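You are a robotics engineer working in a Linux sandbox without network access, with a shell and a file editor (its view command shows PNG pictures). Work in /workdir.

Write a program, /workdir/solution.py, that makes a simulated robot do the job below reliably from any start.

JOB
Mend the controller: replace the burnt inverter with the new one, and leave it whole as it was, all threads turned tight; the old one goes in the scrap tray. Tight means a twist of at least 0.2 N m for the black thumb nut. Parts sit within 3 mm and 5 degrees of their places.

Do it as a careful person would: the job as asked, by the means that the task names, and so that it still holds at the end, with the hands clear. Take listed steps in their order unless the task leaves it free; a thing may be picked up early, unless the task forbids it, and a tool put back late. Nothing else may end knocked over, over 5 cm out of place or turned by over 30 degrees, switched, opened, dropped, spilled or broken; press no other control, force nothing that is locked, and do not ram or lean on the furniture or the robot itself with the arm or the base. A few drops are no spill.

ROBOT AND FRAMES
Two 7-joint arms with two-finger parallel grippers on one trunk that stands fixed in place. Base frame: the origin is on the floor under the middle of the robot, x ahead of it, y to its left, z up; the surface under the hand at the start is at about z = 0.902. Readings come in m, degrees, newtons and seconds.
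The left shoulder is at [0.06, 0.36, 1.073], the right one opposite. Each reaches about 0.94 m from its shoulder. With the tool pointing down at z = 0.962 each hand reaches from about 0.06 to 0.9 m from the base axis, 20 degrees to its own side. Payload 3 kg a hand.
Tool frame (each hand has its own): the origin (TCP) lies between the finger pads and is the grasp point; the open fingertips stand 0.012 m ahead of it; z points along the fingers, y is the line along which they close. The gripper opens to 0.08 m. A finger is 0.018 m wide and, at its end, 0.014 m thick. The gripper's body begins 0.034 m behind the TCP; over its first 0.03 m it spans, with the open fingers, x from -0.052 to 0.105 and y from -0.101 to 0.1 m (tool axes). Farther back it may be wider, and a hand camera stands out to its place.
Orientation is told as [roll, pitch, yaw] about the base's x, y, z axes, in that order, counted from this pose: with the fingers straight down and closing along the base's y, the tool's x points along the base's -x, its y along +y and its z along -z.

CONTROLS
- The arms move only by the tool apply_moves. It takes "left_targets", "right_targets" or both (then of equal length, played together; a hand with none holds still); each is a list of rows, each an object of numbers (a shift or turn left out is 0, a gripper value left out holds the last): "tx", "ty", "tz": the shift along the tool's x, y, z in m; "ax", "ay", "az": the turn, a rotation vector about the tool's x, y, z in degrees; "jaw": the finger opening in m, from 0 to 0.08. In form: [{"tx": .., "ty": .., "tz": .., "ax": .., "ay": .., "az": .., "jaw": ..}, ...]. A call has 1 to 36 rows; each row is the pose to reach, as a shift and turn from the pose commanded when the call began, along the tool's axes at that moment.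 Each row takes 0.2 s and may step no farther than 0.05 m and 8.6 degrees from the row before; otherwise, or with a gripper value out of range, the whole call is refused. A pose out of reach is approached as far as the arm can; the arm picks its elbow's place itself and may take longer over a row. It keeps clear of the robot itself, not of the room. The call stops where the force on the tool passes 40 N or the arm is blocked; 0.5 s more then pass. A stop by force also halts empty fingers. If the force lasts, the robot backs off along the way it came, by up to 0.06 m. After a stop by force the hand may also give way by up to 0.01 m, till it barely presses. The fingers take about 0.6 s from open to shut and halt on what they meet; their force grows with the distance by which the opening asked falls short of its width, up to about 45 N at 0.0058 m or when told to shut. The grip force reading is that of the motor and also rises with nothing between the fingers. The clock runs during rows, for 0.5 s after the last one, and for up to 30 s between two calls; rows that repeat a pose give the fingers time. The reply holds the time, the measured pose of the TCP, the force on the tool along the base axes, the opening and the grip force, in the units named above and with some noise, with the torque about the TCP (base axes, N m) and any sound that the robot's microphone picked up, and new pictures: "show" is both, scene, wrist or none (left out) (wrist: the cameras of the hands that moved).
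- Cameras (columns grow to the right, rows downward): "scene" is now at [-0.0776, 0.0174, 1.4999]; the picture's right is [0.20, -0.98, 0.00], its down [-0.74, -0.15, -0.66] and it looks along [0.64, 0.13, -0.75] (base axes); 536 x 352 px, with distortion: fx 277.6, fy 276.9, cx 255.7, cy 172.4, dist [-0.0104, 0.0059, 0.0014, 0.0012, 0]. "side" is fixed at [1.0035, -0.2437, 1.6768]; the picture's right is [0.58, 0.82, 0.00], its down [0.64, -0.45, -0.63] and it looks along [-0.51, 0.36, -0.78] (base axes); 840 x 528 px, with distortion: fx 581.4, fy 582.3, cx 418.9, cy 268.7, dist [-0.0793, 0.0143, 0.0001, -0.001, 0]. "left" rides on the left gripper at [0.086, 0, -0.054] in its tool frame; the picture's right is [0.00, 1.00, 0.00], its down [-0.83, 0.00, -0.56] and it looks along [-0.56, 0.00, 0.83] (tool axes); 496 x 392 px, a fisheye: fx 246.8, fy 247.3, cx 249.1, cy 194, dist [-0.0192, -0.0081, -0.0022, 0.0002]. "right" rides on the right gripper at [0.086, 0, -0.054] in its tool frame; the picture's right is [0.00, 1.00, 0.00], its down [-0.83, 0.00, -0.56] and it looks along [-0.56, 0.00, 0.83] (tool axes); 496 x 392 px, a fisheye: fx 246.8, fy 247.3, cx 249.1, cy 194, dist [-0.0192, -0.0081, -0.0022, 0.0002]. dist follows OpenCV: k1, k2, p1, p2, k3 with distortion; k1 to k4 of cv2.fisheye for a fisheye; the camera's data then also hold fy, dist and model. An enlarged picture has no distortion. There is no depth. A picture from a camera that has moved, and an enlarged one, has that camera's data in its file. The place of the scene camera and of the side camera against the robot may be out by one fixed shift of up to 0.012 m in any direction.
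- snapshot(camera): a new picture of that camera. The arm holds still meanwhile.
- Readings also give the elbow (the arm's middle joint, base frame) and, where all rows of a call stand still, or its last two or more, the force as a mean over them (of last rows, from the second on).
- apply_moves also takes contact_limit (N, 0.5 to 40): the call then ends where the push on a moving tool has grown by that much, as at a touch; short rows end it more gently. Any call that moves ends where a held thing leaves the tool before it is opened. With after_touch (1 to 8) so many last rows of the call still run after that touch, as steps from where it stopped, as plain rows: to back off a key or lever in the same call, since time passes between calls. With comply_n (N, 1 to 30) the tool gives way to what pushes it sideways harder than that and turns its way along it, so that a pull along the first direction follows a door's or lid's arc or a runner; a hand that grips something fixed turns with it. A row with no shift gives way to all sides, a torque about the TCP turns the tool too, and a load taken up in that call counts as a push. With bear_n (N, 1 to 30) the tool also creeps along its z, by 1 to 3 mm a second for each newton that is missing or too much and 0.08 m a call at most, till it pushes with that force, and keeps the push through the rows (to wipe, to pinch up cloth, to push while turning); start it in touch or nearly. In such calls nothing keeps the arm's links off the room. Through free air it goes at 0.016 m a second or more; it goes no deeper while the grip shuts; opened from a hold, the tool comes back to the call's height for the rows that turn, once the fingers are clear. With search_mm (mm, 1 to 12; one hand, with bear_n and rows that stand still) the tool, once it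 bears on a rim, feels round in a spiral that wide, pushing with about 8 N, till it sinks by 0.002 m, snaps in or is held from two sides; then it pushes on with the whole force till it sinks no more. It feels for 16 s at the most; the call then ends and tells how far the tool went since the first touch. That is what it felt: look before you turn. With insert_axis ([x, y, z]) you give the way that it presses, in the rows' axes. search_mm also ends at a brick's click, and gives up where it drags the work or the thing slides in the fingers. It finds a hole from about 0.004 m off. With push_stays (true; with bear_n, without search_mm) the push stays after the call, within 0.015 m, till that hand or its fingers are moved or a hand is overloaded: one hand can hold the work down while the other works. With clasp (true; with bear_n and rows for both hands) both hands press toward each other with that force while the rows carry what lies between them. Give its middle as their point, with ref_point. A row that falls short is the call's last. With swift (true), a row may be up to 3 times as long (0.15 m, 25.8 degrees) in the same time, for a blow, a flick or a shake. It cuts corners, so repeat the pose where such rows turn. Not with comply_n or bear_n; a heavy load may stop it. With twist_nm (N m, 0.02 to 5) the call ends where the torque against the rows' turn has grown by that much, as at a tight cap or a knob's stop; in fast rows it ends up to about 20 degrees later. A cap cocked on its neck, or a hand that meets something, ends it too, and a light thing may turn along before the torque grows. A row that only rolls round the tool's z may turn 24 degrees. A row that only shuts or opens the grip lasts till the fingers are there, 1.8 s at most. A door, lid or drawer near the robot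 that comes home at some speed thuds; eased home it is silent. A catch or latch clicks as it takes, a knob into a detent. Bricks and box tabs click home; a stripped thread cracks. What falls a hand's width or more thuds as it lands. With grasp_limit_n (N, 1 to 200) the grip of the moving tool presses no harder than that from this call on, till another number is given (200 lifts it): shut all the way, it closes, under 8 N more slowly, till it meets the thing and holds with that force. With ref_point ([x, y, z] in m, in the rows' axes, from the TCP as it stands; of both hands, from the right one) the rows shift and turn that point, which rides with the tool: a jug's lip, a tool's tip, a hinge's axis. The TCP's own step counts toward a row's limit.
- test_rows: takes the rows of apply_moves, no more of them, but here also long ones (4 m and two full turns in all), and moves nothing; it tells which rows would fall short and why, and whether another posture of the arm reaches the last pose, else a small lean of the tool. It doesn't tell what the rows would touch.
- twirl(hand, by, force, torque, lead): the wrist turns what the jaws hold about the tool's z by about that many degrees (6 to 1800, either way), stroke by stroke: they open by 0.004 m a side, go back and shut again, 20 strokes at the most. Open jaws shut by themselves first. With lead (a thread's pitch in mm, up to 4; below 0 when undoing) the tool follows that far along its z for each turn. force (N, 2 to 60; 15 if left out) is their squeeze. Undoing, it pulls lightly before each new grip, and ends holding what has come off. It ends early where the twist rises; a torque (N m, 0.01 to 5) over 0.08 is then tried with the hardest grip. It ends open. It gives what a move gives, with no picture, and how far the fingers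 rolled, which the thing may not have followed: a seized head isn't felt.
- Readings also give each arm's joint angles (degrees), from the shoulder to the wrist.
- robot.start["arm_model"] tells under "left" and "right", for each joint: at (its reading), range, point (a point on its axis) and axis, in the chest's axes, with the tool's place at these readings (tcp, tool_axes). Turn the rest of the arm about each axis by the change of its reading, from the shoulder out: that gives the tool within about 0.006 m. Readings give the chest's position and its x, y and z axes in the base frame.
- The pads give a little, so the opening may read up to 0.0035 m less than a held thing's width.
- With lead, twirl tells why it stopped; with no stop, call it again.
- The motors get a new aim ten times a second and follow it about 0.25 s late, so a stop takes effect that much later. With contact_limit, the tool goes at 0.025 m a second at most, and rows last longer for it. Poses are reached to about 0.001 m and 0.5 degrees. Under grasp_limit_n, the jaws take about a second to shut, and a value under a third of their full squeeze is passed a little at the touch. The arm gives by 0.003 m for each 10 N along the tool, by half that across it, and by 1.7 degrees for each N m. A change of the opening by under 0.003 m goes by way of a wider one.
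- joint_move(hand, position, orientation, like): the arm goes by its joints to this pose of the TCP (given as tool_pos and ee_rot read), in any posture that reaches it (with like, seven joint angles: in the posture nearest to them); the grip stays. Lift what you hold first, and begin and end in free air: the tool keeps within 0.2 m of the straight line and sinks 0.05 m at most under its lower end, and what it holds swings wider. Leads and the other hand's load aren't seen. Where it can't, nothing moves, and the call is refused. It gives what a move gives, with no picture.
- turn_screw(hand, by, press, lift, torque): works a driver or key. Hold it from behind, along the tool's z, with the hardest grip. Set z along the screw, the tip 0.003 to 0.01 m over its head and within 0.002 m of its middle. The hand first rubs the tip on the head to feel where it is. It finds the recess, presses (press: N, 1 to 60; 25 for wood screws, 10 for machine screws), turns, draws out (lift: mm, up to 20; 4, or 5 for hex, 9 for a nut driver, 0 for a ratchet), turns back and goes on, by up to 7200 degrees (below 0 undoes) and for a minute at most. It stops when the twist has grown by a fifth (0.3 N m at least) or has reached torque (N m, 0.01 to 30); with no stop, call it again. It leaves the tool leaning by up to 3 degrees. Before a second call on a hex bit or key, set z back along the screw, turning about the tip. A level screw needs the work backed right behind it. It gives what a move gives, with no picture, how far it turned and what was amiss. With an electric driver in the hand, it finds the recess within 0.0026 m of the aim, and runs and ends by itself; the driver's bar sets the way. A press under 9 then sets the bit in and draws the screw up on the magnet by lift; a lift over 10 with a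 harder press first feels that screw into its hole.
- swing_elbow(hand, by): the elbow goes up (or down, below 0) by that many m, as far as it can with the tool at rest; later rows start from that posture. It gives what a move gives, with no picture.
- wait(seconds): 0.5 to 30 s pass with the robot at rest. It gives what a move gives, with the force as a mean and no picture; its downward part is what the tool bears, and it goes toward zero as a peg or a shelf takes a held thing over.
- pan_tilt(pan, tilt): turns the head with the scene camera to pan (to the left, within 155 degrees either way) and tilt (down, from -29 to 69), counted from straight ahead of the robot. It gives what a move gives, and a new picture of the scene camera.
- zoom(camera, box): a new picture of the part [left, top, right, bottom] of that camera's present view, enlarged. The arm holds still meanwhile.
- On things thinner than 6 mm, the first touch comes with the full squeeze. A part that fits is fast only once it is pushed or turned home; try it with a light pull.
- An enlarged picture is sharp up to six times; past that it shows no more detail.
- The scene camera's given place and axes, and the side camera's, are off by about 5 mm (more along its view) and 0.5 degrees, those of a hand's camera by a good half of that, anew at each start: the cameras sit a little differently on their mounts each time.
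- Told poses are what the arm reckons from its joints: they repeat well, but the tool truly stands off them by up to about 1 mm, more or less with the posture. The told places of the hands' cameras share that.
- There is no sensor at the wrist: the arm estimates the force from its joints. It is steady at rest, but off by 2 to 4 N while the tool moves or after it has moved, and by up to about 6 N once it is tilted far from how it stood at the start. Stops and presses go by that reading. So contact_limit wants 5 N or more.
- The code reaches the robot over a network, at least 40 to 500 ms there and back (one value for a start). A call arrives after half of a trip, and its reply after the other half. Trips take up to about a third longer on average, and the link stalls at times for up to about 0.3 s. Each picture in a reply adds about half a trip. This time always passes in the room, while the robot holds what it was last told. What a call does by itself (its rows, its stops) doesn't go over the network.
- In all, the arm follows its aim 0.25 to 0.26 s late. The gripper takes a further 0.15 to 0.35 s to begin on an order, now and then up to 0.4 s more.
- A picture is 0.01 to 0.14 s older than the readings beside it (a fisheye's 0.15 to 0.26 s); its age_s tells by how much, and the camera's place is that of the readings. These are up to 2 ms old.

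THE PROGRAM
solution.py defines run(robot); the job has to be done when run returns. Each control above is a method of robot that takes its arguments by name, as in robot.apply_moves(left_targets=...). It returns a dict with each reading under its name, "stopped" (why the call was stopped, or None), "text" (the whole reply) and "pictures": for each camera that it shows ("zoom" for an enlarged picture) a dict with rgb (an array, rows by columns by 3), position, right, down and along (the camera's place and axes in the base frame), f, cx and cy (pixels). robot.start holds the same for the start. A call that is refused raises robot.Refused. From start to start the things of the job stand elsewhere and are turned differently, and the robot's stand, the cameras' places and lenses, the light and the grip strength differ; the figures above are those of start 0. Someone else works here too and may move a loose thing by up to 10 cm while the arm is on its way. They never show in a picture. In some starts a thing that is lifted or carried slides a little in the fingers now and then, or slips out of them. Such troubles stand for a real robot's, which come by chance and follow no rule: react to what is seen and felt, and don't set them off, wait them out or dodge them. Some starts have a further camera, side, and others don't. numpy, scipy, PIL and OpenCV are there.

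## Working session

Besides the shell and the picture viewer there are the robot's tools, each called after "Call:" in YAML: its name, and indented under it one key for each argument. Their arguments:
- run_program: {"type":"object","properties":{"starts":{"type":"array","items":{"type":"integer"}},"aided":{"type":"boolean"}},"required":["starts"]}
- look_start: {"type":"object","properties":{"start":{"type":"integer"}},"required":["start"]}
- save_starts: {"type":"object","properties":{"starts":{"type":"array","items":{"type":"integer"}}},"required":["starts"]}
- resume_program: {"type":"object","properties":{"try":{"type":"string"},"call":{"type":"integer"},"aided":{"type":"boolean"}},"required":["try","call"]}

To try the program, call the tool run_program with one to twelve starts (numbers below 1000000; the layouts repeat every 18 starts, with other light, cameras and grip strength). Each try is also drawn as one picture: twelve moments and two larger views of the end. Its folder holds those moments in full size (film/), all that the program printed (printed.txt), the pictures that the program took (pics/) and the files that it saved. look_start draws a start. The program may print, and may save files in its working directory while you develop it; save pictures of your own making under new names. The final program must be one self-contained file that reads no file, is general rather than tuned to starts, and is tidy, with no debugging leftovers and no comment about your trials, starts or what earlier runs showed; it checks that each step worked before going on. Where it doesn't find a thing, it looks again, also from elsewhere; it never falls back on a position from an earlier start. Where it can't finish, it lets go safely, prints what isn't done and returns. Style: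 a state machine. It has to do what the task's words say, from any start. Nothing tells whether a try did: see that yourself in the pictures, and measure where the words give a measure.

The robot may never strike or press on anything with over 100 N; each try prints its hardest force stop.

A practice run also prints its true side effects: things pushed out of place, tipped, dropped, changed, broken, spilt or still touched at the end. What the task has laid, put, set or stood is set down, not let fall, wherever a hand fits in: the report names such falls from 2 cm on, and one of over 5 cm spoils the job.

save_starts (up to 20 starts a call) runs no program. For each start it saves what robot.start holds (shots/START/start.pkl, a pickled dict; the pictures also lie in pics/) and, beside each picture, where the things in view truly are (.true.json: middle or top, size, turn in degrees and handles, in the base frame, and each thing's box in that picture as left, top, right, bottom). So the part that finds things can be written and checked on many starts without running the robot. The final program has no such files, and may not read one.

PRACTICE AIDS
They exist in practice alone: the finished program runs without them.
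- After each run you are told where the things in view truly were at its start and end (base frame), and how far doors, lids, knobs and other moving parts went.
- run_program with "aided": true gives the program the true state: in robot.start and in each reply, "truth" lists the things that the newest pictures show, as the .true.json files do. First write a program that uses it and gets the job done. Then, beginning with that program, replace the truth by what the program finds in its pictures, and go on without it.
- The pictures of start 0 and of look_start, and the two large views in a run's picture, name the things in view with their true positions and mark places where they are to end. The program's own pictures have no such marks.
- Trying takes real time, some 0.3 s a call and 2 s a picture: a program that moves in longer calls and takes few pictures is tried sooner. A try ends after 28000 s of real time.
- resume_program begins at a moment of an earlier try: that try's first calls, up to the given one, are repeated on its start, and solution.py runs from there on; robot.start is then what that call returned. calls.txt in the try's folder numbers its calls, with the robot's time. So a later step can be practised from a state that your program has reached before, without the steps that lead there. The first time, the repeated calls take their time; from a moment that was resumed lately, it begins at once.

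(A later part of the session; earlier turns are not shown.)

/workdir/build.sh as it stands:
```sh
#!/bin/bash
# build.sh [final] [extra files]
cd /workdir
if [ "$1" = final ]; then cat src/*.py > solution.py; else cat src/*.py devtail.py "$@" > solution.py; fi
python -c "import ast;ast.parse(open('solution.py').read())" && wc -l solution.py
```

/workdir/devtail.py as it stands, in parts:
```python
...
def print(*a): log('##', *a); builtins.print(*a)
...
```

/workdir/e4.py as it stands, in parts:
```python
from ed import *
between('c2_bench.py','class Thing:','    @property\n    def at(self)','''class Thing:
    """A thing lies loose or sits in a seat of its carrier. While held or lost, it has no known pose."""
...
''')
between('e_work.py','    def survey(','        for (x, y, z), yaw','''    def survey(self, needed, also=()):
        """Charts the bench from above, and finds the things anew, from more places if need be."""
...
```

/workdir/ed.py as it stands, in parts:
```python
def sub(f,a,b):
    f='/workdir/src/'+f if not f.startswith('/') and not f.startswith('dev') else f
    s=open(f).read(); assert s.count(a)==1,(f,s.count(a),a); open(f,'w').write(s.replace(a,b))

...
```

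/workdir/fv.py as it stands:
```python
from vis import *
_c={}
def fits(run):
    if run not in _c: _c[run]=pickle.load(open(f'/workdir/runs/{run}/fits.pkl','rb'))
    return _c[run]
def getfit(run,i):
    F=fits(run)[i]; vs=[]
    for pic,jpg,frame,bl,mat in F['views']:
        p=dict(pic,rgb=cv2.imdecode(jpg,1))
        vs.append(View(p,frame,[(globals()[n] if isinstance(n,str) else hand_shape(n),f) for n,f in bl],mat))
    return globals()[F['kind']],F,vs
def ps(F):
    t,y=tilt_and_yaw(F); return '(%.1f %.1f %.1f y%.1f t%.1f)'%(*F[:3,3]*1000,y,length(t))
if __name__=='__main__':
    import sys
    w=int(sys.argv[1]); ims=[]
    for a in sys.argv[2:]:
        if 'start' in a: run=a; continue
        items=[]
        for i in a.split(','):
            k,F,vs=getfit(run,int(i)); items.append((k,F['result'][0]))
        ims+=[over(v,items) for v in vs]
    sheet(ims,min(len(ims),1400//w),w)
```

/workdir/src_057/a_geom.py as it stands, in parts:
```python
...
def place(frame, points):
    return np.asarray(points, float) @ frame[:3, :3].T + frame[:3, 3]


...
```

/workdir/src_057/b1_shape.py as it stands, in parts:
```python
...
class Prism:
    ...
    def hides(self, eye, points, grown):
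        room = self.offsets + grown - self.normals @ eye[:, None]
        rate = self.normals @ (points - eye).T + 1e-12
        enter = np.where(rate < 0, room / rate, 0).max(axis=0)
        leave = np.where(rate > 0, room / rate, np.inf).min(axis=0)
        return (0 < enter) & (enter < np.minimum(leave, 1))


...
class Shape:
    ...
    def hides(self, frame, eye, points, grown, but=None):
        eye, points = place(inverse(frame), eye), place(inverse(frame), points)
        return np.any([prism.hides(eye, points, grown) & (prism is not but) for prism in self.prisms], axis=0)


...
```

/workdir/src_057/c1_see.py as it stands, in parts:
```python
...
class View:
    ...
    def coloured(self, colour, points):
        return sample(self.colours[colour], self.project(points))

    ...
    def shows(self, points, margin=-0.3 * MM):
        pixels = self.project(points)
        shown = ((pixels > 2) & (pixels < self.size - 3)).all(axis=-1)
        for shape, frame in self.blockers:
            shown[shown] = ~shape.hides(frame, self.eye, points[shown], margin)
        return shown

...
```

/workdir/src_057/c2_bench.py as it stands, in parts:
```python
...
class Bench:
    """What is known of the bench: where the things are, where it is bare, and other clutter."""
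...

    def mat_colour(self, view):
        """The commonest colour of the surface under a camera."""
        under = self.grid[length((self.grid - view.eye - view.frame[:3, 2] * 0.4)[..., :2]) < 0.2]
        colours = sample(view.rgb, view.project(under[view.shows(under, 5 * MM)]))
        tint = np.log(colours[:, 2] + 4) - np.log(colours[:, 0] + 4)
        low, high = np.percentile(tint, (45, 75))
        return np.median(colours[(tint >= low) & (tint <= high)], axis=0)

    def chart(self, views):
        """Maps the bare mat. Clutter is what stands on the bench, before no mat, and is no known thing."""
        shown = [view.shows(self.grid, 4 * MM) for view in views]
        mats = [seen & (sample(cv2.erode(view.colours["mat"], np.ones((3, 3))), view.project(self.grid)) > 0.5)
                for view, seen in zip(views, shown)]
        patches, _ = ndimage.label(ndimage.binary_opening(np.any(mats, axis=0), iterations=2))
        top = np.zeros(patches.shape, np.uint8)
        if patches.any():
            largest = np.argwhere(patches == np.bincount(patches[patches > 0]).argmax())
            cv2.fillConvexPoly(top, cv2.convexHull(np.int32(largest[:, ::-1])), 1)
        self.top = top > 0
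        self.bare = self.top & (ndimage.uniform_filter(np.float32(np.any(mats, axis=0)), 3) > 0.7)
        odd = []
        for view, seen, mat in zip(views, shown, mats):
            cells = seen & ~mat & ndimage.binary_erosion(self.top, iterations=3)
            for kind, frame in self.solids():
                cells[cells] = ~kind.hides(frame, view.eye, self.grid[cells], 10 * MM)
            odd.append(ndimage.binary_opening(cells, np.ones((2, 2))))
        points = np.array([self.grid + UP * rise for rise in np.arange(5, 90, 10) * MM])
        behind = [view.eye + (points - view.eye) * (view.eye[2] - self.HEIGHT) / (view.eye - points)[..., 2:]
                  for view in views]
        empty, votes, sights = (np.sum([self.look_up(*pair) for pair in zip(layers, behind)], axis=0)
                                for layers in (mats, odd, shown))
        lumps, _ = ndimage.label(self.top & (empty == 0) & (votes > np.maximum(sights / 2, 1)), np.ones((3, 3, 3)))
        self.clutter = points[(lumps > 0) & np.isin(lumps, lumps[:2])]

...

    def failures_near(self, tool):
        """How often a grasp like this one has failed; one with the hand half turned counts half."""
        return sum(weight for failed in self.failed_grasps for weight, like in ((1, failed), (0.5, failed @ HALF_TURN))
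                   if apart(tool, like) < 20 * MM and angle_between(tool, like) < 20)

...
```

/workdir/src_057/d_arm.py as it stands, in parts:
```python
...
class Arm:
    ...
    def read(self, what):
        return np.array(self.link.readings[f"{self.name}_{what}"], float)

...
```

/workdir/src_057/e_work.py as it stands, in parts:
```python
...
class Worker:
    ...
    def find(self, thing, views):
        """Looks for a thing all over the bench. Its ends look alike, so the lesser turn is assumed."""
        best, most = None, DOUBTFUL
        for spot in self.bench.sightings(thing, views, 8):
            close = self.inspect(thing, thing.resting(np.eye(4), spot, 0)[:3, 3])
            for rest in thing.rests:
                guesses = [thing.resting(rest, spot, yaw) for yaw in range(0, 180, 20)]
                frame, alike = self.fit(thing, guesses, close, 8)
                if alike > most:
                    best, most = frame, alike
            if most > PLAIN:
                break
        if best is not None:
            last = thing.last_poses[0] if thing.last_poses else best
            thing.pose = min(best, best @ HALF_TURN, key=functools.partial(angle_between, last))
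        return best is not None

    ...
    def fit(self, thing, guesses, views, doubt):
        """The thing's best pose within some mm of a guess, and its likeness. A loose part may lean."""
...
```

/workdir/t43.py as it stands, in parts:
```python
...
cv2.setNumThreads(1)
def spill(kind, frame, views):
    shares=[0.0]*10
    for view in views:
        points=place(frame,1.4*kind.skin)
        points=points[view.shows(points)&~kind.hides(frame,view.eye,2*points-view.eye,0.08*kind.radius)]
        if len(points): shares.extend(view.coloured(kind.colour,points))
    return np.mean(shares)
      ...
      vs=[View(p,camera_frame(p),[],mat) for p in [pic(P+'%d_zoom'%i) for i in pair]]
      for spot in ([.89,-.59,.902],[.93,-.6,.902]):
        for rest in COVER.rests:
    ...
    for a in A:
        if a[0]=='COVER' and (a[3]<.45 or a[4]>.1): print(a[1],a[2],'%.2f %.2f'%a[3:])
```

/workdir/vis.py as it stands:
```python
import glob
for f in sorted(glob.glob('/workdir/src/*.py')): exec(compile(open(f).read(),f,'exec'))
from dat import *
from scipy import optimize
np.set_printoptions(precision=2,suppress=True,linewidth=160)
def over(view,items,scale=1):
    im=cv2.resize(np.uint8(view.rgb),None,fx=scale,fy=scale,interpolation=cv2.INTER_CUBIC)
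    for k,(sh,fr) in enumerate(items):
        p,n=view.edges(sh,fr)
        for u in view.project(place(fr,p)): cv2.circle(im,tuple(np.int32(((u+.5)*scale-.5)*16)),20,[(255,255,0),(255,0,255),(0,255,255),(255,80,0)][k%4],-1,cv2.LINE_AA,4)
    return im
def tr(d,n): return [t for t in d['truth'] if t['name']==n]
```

```bash
cd /workdir && export OMP_NUM_THREADS=1 && python3 - <<'E'
from ed import sub
sub('c2_bench.py','''    def mat_colour(self, view):''','''    def behind(self, points, view):
        """The points of the bench's plane that a view has behind these."""
        return view.eye + (points - view.eye) * (view.eye[2] - self.HEIGHT) / (view.eye - points)[..., 2:]

    def mat_colour(self, view):''')
sub('c2_bench.py','''        behind = [view.eye + (points - view.eye) * (view.eye[2] - self.HEIGHT) / (view.eye - points)[..., 2:]
                  for view in views]
''','''        behind = [self.behind(points, view) for view in views]
''')
sub('c2_bench.py','''    def failures_near(self, tool):''','''    def stands_out(self, kind, frame, views):
        """How well a thing's colour ends at its outline (0 to 1); on a part of something larger it does not."""
        spilt = [0.0] * 10
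        for view in views:
            ring = self.behind(place(frame, 1.4 * kind.skin), view)
            ring = ring[view.shows(ring) & ~kind.hides(frame, view.eye, ring, 0.08 * kind.radius)]
            if len(ring):
                spilt.extend(view.coloured(kind.colour, ring))
        return 1 - np.mean(spilt)

    def failures_near(self, tool):''')
sub('e_work.py','''                frame, alike = self.fit(thing, guesses, close, 8)
''','''                frame, alike = self.fit(thing, guesses, close, 8)
                alike *= self.bench.stands_out(thing.kind, frame, close)
''')
E
./build.sh && python3 - <<'E'
s=open('t43.py').read()
a=s.index('def spill'); b=s.index('def one')
s=s[:a]+'B0=Bench([])\ndef spill(kind, frame, views): return 1-B0.stands_out(kind,frame,views)\n'+s[b:]
s=s.replace("if a[0]=='COVER' and (a[3]<.45 or a[4]>.1): print(a[1],a[2],'%.2f %.2f'%a[3:])","if a[4]>.1 or a[3]*(1-a[4])<.28: print(a[0],a[1],a[2],'%.2f %.2f'%a[3:])")
s=s.replace("[.93,-.6,.902])","[.93,-.6,.902],[.95,-.595,.902],[.97,-.6,.902])")
open('t43.py','w').write(s)
E
time python3 t43.py
```

```text
1933 solution.py
  0.06 spill 0.48 (905.9 -598.6 929.5 y99.2 t0.0)
  0.19 spill 0.38 (906.0 -590.8 991.5 y57.1 t87.9)
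  0.15 spill 0.12 (909.1 -607.7 981.9 y98.2 t90.0)
  0.09 spill 0.49 (909.0 -592.3 933.1 y90.6 t90.0)
  0.06 spill 0.68 (897.3 -586.3 932.3 y132.5 t88.6)
  0.09 spill 0.46 (914.0 -595.6 928.8 y90.2 t0.0)
  -0.32 spill 0.65 (962.4 -637.1 961.9 y-2.4 t29.0)
  0.26 spill 0.36 (952.6 -623.2 988.4 y19.1 t89.0)
  0.32 spill 0.33 (943.4 -631.8 992.1 y92.9 t89.0)
  0.29 spill 0.26 (954.6 -632.1 944.2 y1.4 t88.1)
  0.24 spill 0.26 (954.6 -633.3 942.6 y-2.0 t92.5)
  0.23 spill 0.31 (943.4 -635.5 942.9 y167.2 t173.6)
  0.06 spill 0.40 (937.8 -600.2 929.1 y70.4 t0.0)
  0.26 spill 0.38 (952.2 -623.2 992.5 y19.1 t89.1)
  0.26 spill 0.42 (953.0 -623.0 990.7 y111.9 t87.2)
  0.30 spill 0.27 (960.3 -636.3 934.7 y-0.0 t90.0)
  0.03 spill 0.34 (953.0 -636.5 941.9 y12.8 t85.1)
  0.09 spill 0.36 (974.6 -582.3 930.0 y-2.5 t0.0)
  0.09 spill 0.56 (972.1 -600.2 927.5 y90.5 t0.0)
  0.18 spill 0.56 (958.3 -597.9 978.5 y60.0 t90.0)
  0.25 spill 0.42 (952.9 -623.0 990.4 y112.2 t87.2)
  0.23 spill 0.58 (973.1 -623.7 956.7 y-173.7 t106.2)
  0.24 spill 0.28 (961.4 -637.7 932.8 y0.1 t90.0)
  -0.39 spill 0.51 (976.5 -617.8 941.2 y-172.6 t163.4)
BASE 61 like [0.48 0.51 0.6  0.66] spill [0. 0. 0. 0.]
BURNT 8 like [0.29 0.3  0.41 0.48] spill [0.   0.04 0.19 0.21]
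COVER 140 like [0.4  0.66 0.72 0.75] spill [0.  0.  0.  0.2]
HOLDER 142 like [0.51 0.59 0.62 0.65] spill [0.   0.   0.   0.05]
MODULE 126 like [0.28 0.31 0.53 0.59] spill [0.   0.   0.   0.06]
NUT 201 like [0.31 0.42 0.56 0.67] spill [0.   0.   0.11 0.19]
TRAY 142 like [0.59 0.61 0.72 0.76] spill [0. 0. 0. 0.]
BURNT 024_start53 71 0.32 0.21
COVER 032_start57 75 0.41 0.20
COVER 032_start57 87 0.40 0.18
COVER 032_start57 99 0.41 0.19
BURNT 032_start68 68 0.29 0.14
NUT 046_start274 144 0.48 0.11
NUT 046_start274 146 0.43 0.14
NUT 046_start274 149 0.48 0.11
NUT 046_start274 151 0.50 0.11
NUT 046_start274 174 0.50 0.16
NUT 046_start274 201 0.48 0.17
NUT 046_start274 206 0.50 0.17
NUT 046_start274 217 0.47 0.18
NUT 046_start274 222 0.49 0.17
NUT 046_start274 227 0.44 0.19
NUT 046_start274 232 0.49 0.17
NUT 049_start274 122 0.41 0.10
NUT 049_start274 125 0.41 0.10
real	1m16.806s
user	1m25.237s
sys	0m0.623s
```

```bash
cd /workdir && export OMP_NUM_THREADS=1 && python3 fv.py 340 024_start53 71 032_start68 68 032_start57 75 046_start274 146; grep -n "BURNT" runs/024_start53/log.txt | cut -c1-150 | sed -n 1,22p; grep -n "BURNT" runs/032_start68/log.txt | cut -c1-150 | sed -n 1,26p
```

```text
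159: 451.4    fit#41 BURNT n6 v1 (3.5 -0.0 22.8 y1.7 t169.7) like 0.25 
164: 463.6    fit#42 BURNT n6 v1 (0.9 -0.0 22.6 y-9.7 t177.0) like 0.29 
202: 539.2    fit#53 BURNT n7 v2 (784.2 -87.0 930.8 y29.6 t0.4) like 0.18 err [ -8.83 -13.01  20.83] yaw -150.0 tilt 90
203: 539.2    fit#54 BURNT n15 v2 (785.5 -84.9 928.3 y32.1 t5.9) like 0.18 err [ -7.51 -10.94  18.3 ] yaw -150.0 tilt 90
206: 547.2    fit#55 BURNT n7 v2 (664.1 -10.3 953.0 y131.5 t0.0) like 0.04 err [-128.86   63.73   42.99] yaw -150.0 tilt 90
207: 547.2    fit#56 BURNT n1 v2 (662.4 -11.7 952.8 y131.7 t1.6) like 0.04 err [-130.55   62.31   42.84] yaw -150.0 tilt 90
213: 567.6    fit#58 BURNT n9 v2 (788.4 -64.0 924.0 y120.1 t0.0) like 0.22 err [-4.59  9.96 13.97] yaw -150.0 tilt 90
214: 567.6    fit#59 BURNT n15 v2 (786.8 -65.8 908.1 y119.9 t5.1) like 0.34 err [-6.16  8.24 -1.89] yaw -150.0 tilt 90
215: 567.6    fit#60 BURNT n15 v2 (788.4 -63.4 905.4 y121.2 t40.8) like 0.38 err [-4.62 10.62 -4.57] yaw -150.0 tilt 90
216: 567.6    fit#61 BURNT n9 v2 (793.1 -73.6 909.6 y29.8 t90.0) like 0.63 err [ 0.07  0.4  -0.44] yaw -150.0 tilt 90
217: 567.6    fit#62 BURNT n1 v2 (793.4 -73.4 909.4 y29.8 t87.9) like 0.63 err [ 0.38  0.58 -0.64] yaw -150.0 tilt 90
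218: 567.6    fit#63 BURNT n9 v2 (799.4 -70.1 908.0 y119.6 t90.0) like 0.22 err [ 6.4   3.94 -2.03] yaw -150.0 tilt 90
219: 567.6    fit#64 BURNT n15 v2 (798.4 -71.0 904.9 y149.4 t88.6) like 0.27 err [ 5.39  3.01 -5.08] yaw -150.0 tilt 90
220: 567.6    fit#65 BURNT n15 v2 (798.4 -71.0 904.9 y149.4 t88.6) like 0.27 err [ 5.39  3.01 -5.08] yaw -150.0 tilt 90
221: 567.6    fit#66 BURNT n9 v2 (784.7 -66.7 915.1 y119.0 t90.0) like 0.24 err [-8.28  7.31  5.15] yaw -150.0 tilt 90
222: 567.6    fit#67 BURNT n15 v2 (788.5 -63.7 911.2 y121.1 t75.6) like 0.35 err [-4.48 10.33  1.19] yaw -150.0 tilt 90
223: 567.6    fit#68 BURNT n1 v2 (788.9 -63.5 897.8 y119.4 t87.7) like 0.34 err [ -4.14  10.48 -12.2 ] yaw -150.0 tilt 90
224: 567.6    fit#69 BURNT n9 v2 (787.7 -80.7 920.8 y29.5 t90.0) like 0.21 err [-5.27 -6.67 10.82] yaw -150.0 tilt 90
225: 567.6    fit#70 BURNT n15 v2 (785.9 -80.9 922.2 y32.1 t87.9) like 0.23 err [-7.08 -6.91 12.16] yaw -150.0 tilt 90
226: 567.6    fit#71 BURNT n9 v2 (786.2 -65.9 917.2 y119.8 t0.0) like 0.32 err [-6.82  8.07  7.24] yaw -150.0 tilt 90
227: 567.6    fit#72 BURNT n15 v2 (782.6 -68.0 921.5 y117.9 t152.0) like 0.34 err [-10.42   5.99  11.45] yaw -150.0 tilt 90
231: 617.5    fit#73 BURNT n7 v2 (793.1 -73.6 909.4 y29.7 t90.0) like 0.58 err [ 0.08  0.42 -0.63] yaw -150.0 tilt 90
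197: 580.3    fit#56 BURNT n7 v2 (731.0 106.9 948.2 y76.7 t0.0) like 0.05 err [157.01 118.85  38.19] yaw 36.0 tilt 90
198: 580.3    fit#57 BURNT n1 v2 (731.2 107.9 948.2 y77.1 t2.9) like 0.06 err [157.23 119.86  38.21] yaw 36.0 tilt 90
201: 586.3    fit#58 BURNT n7 v2 (731.1 108.4 948.8 y76.6 t0.0) like 0.05 err [157.14 120.4   38.8 ] yaw 36.0 tilt 90
202: 586.3    fit#59 BURNT n1 v2 (730.5 110.0 951.5 y76.6 t4.0) like 0.06 err [156.55 121.97  41.48] yaw 36.0 tilt 90
208: 603.0    fit#61 BURNT n9 v2 (576.2 -24.6 918.8 y122.3 t0.0) like 0.22 err [  2.24 -12.58   8.82] yaw 36.0 tilt 90
209: 603.0    fit#62 BURNT n15 v2 (576.9 -23.8 916.6 y122.1 t3.4) like 0.28 err [  2.88 -11.8    6.55] yaw 36.0 tilt 90
210: 603.0    fit#63 BURNT n15 v2 (576.9 -23.8 916.6 y122.1 t3.4) like 0.28 err [  2.88 -11.8    6.55] yaw 36.0 tilt 90
211: 603.0    fit#64 BURNT n9 v2 (572.4 -13.5 910.1 y31.5 t90.0) like 0.22 err [-1.55 -1.52  0.1 ] yaw 36.0 tilt 90
212: 603.0    fit#65 BURNT n15 v2 (572.9 -13.2 909.8 y30.7 t85.6) like 0.25 err [-1.07 -1.22 -0.21] yaw 36.0 tilt 90
213: 603.0    fit#66 BURNT n9 v2 (574.9 -11.9 909.4 y31.7 t90.0) like 0.61 err [ 0.9  0.1 -0.6] yaw 36.0 tilt 90
214: 603.0    fit#67 BURNT n1 v2 (574.9 -12.0 909.5 y31.9 t91.2) like 0.59 err [ 0.9  -0.02 -0.47] yaw 36.0 tilt 90
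215: 603.0    fit#68 BURNT n9 v2 (562.4 -16.4 916.8 y31.7 t90.0) like 0.29 err [-11.63  -4.43   6.79] yaw 36.0 tilt 90
216: 603.0    fit#69 BURNT n15 v2 (561.1 -14.0 902.5 y35.8 t92.0) like 0.36 err [-12.92  -1.98  -7.51] yaw 36.0 tilt 90
217: 603.0    fit#70 BURNT n9 v2 (573.7 -11.5 920.7 y121.9 t90.0) like 0.27 err [-0.28  0.52 10.73] yaw 36.0 tilt 90
218: 603.0    fit#71 BURNT n15 v2 (574.6 -11.1 907.5 y100.2 t92.1) like 0.40 err [ 0.58  0.87 -2.55] yaw 36.0 tilt 90
219: 603.0    fit#72 BURNT n1 v2 (574.4 -10.5 903.0 y101.1 t92.0) like 0.42 err [ 0.37  1.55 -7.04] yaw 36.0 tilt 90
220: 603.0    fit#73 BURNT n9 v2 (563.4 -18.6 916.5 y31.4 t0.0) like 0.25 err [-10.65  -6.56   6.47] yaw 36.0 tilt 90
221: 603.0    fit#74 BURNT n15 v2 (563.2 -18.3 916.6 y47.2 t178.4) like 0.28 err [-10.8   -6.3    6.61] yaw 36.0 tilt 90
225: 662.3    fit#75 BURNT n7 v2 (575.0 -11.5 910.8 y32.1 t90.0) like 0.49 err [0.97 0.45 0.8 ] yaw 36.0 tilt 90
226: 662.3    fit#76 BURNT n1 v2 (574.8 -11.7 910.9 y32.3 t88.3) like 0.50 err [0.76 0.31 0.87] yaw 36.0 tilt 90
229: 668.5    fit#77 BURNT n7 v2 (574.6 -11.3 911.2 y32.1 t90.0) like 0.43 err [0.63 0.7  1.2 ] yaw 36.0 tilt 90
230: 668.5    fit#78 BURNT n1 v2 (574.5 -11.3 911.2 y32.4 t89.2) like 0.43 err [0.53 0.71 1.19] yaw 36.0 tilt 90
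239: 698.1    fit#80 BURNT n6 v1 (6.3 0.1 20.8 y-179.6 t142.4) like 0.63 
250: 721.3    fit#82 BURNT n7 v2 (760.6 -145.5 926.6 y120.5 t0.2) like 0.60 err [ 0.58 -0.48 -0.39] yaw 120.0 tilt 0
251: 721.3    fit#83 BURNT n1 v2 (760.6 -145.5 926.6 y120.5 t0.2) like 0.60 err [ 0.58 -0.48 -0.39] yaw 120.0 tilt 0
```

View /workdir/v/m.png

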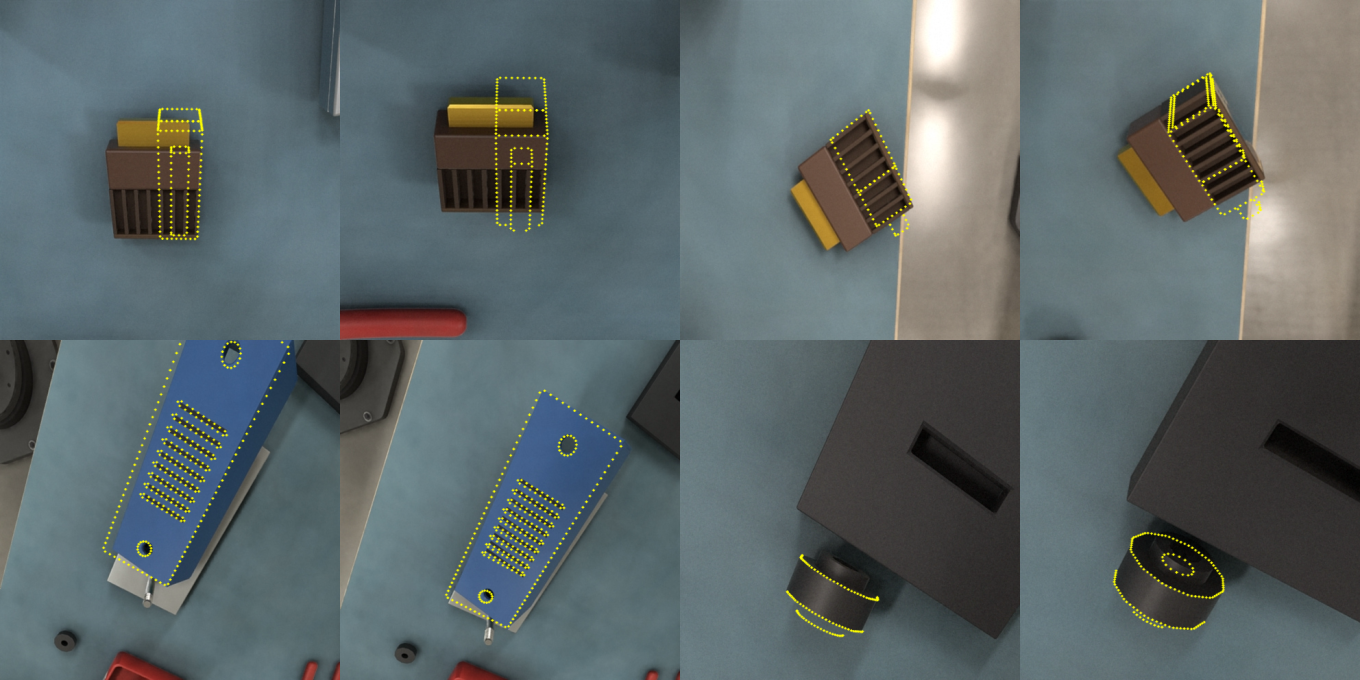

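```bash
cd /workdir && ./build.sh final && awk 'length>120' solution.py | wc -l && python3 -m pyflakes solution.py 2>/dev/null; diff solution.py final_057.py; cp solution.py final_058.py; rm -rf src_058; cp -r src src_058
```

```text
1863 solution.py
0
590,593d589
<     def behind(self, points, view):
<         """The points of the bench's plane that a view has behind these."""
<         return view.eye + (points - view.eye) * (view.eye[2] - self.HEIGHT) / (view.eye - points)[..., 2:]
< 
621c617,618
<         behind = [self.behind(points, view) for view in views]
---
>         behind = [view.eye + (points - view.eye) * (view.eye[2] - self.HEIGHT) / (view.eye - points)[..., 2:]
>                   for view in views]
657,666d653
<     def stands_out(self, kind, frame, views):
<         """How well a thing's colour ends at its outline (0 to 1); on a part of something larger it does not."""
<         spilt = [0.0] * 10
<         for view in views:
<             ring = self.behind(place(frame, 1.4 * kind.skin), view)
<             ring = ring[view.shows(ring) & ~kind.hides(frame, view.eye, ring, 0.08 * kind.radius)]
<             if len(ring):
<                 spilt.extend(view.coloured(kind.colour, ring))
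<         return 1 - np.mean(spilt)
< 
1164d1150
<                 alike *= self.bench.stands_out(thing.kind, frame, close)
```

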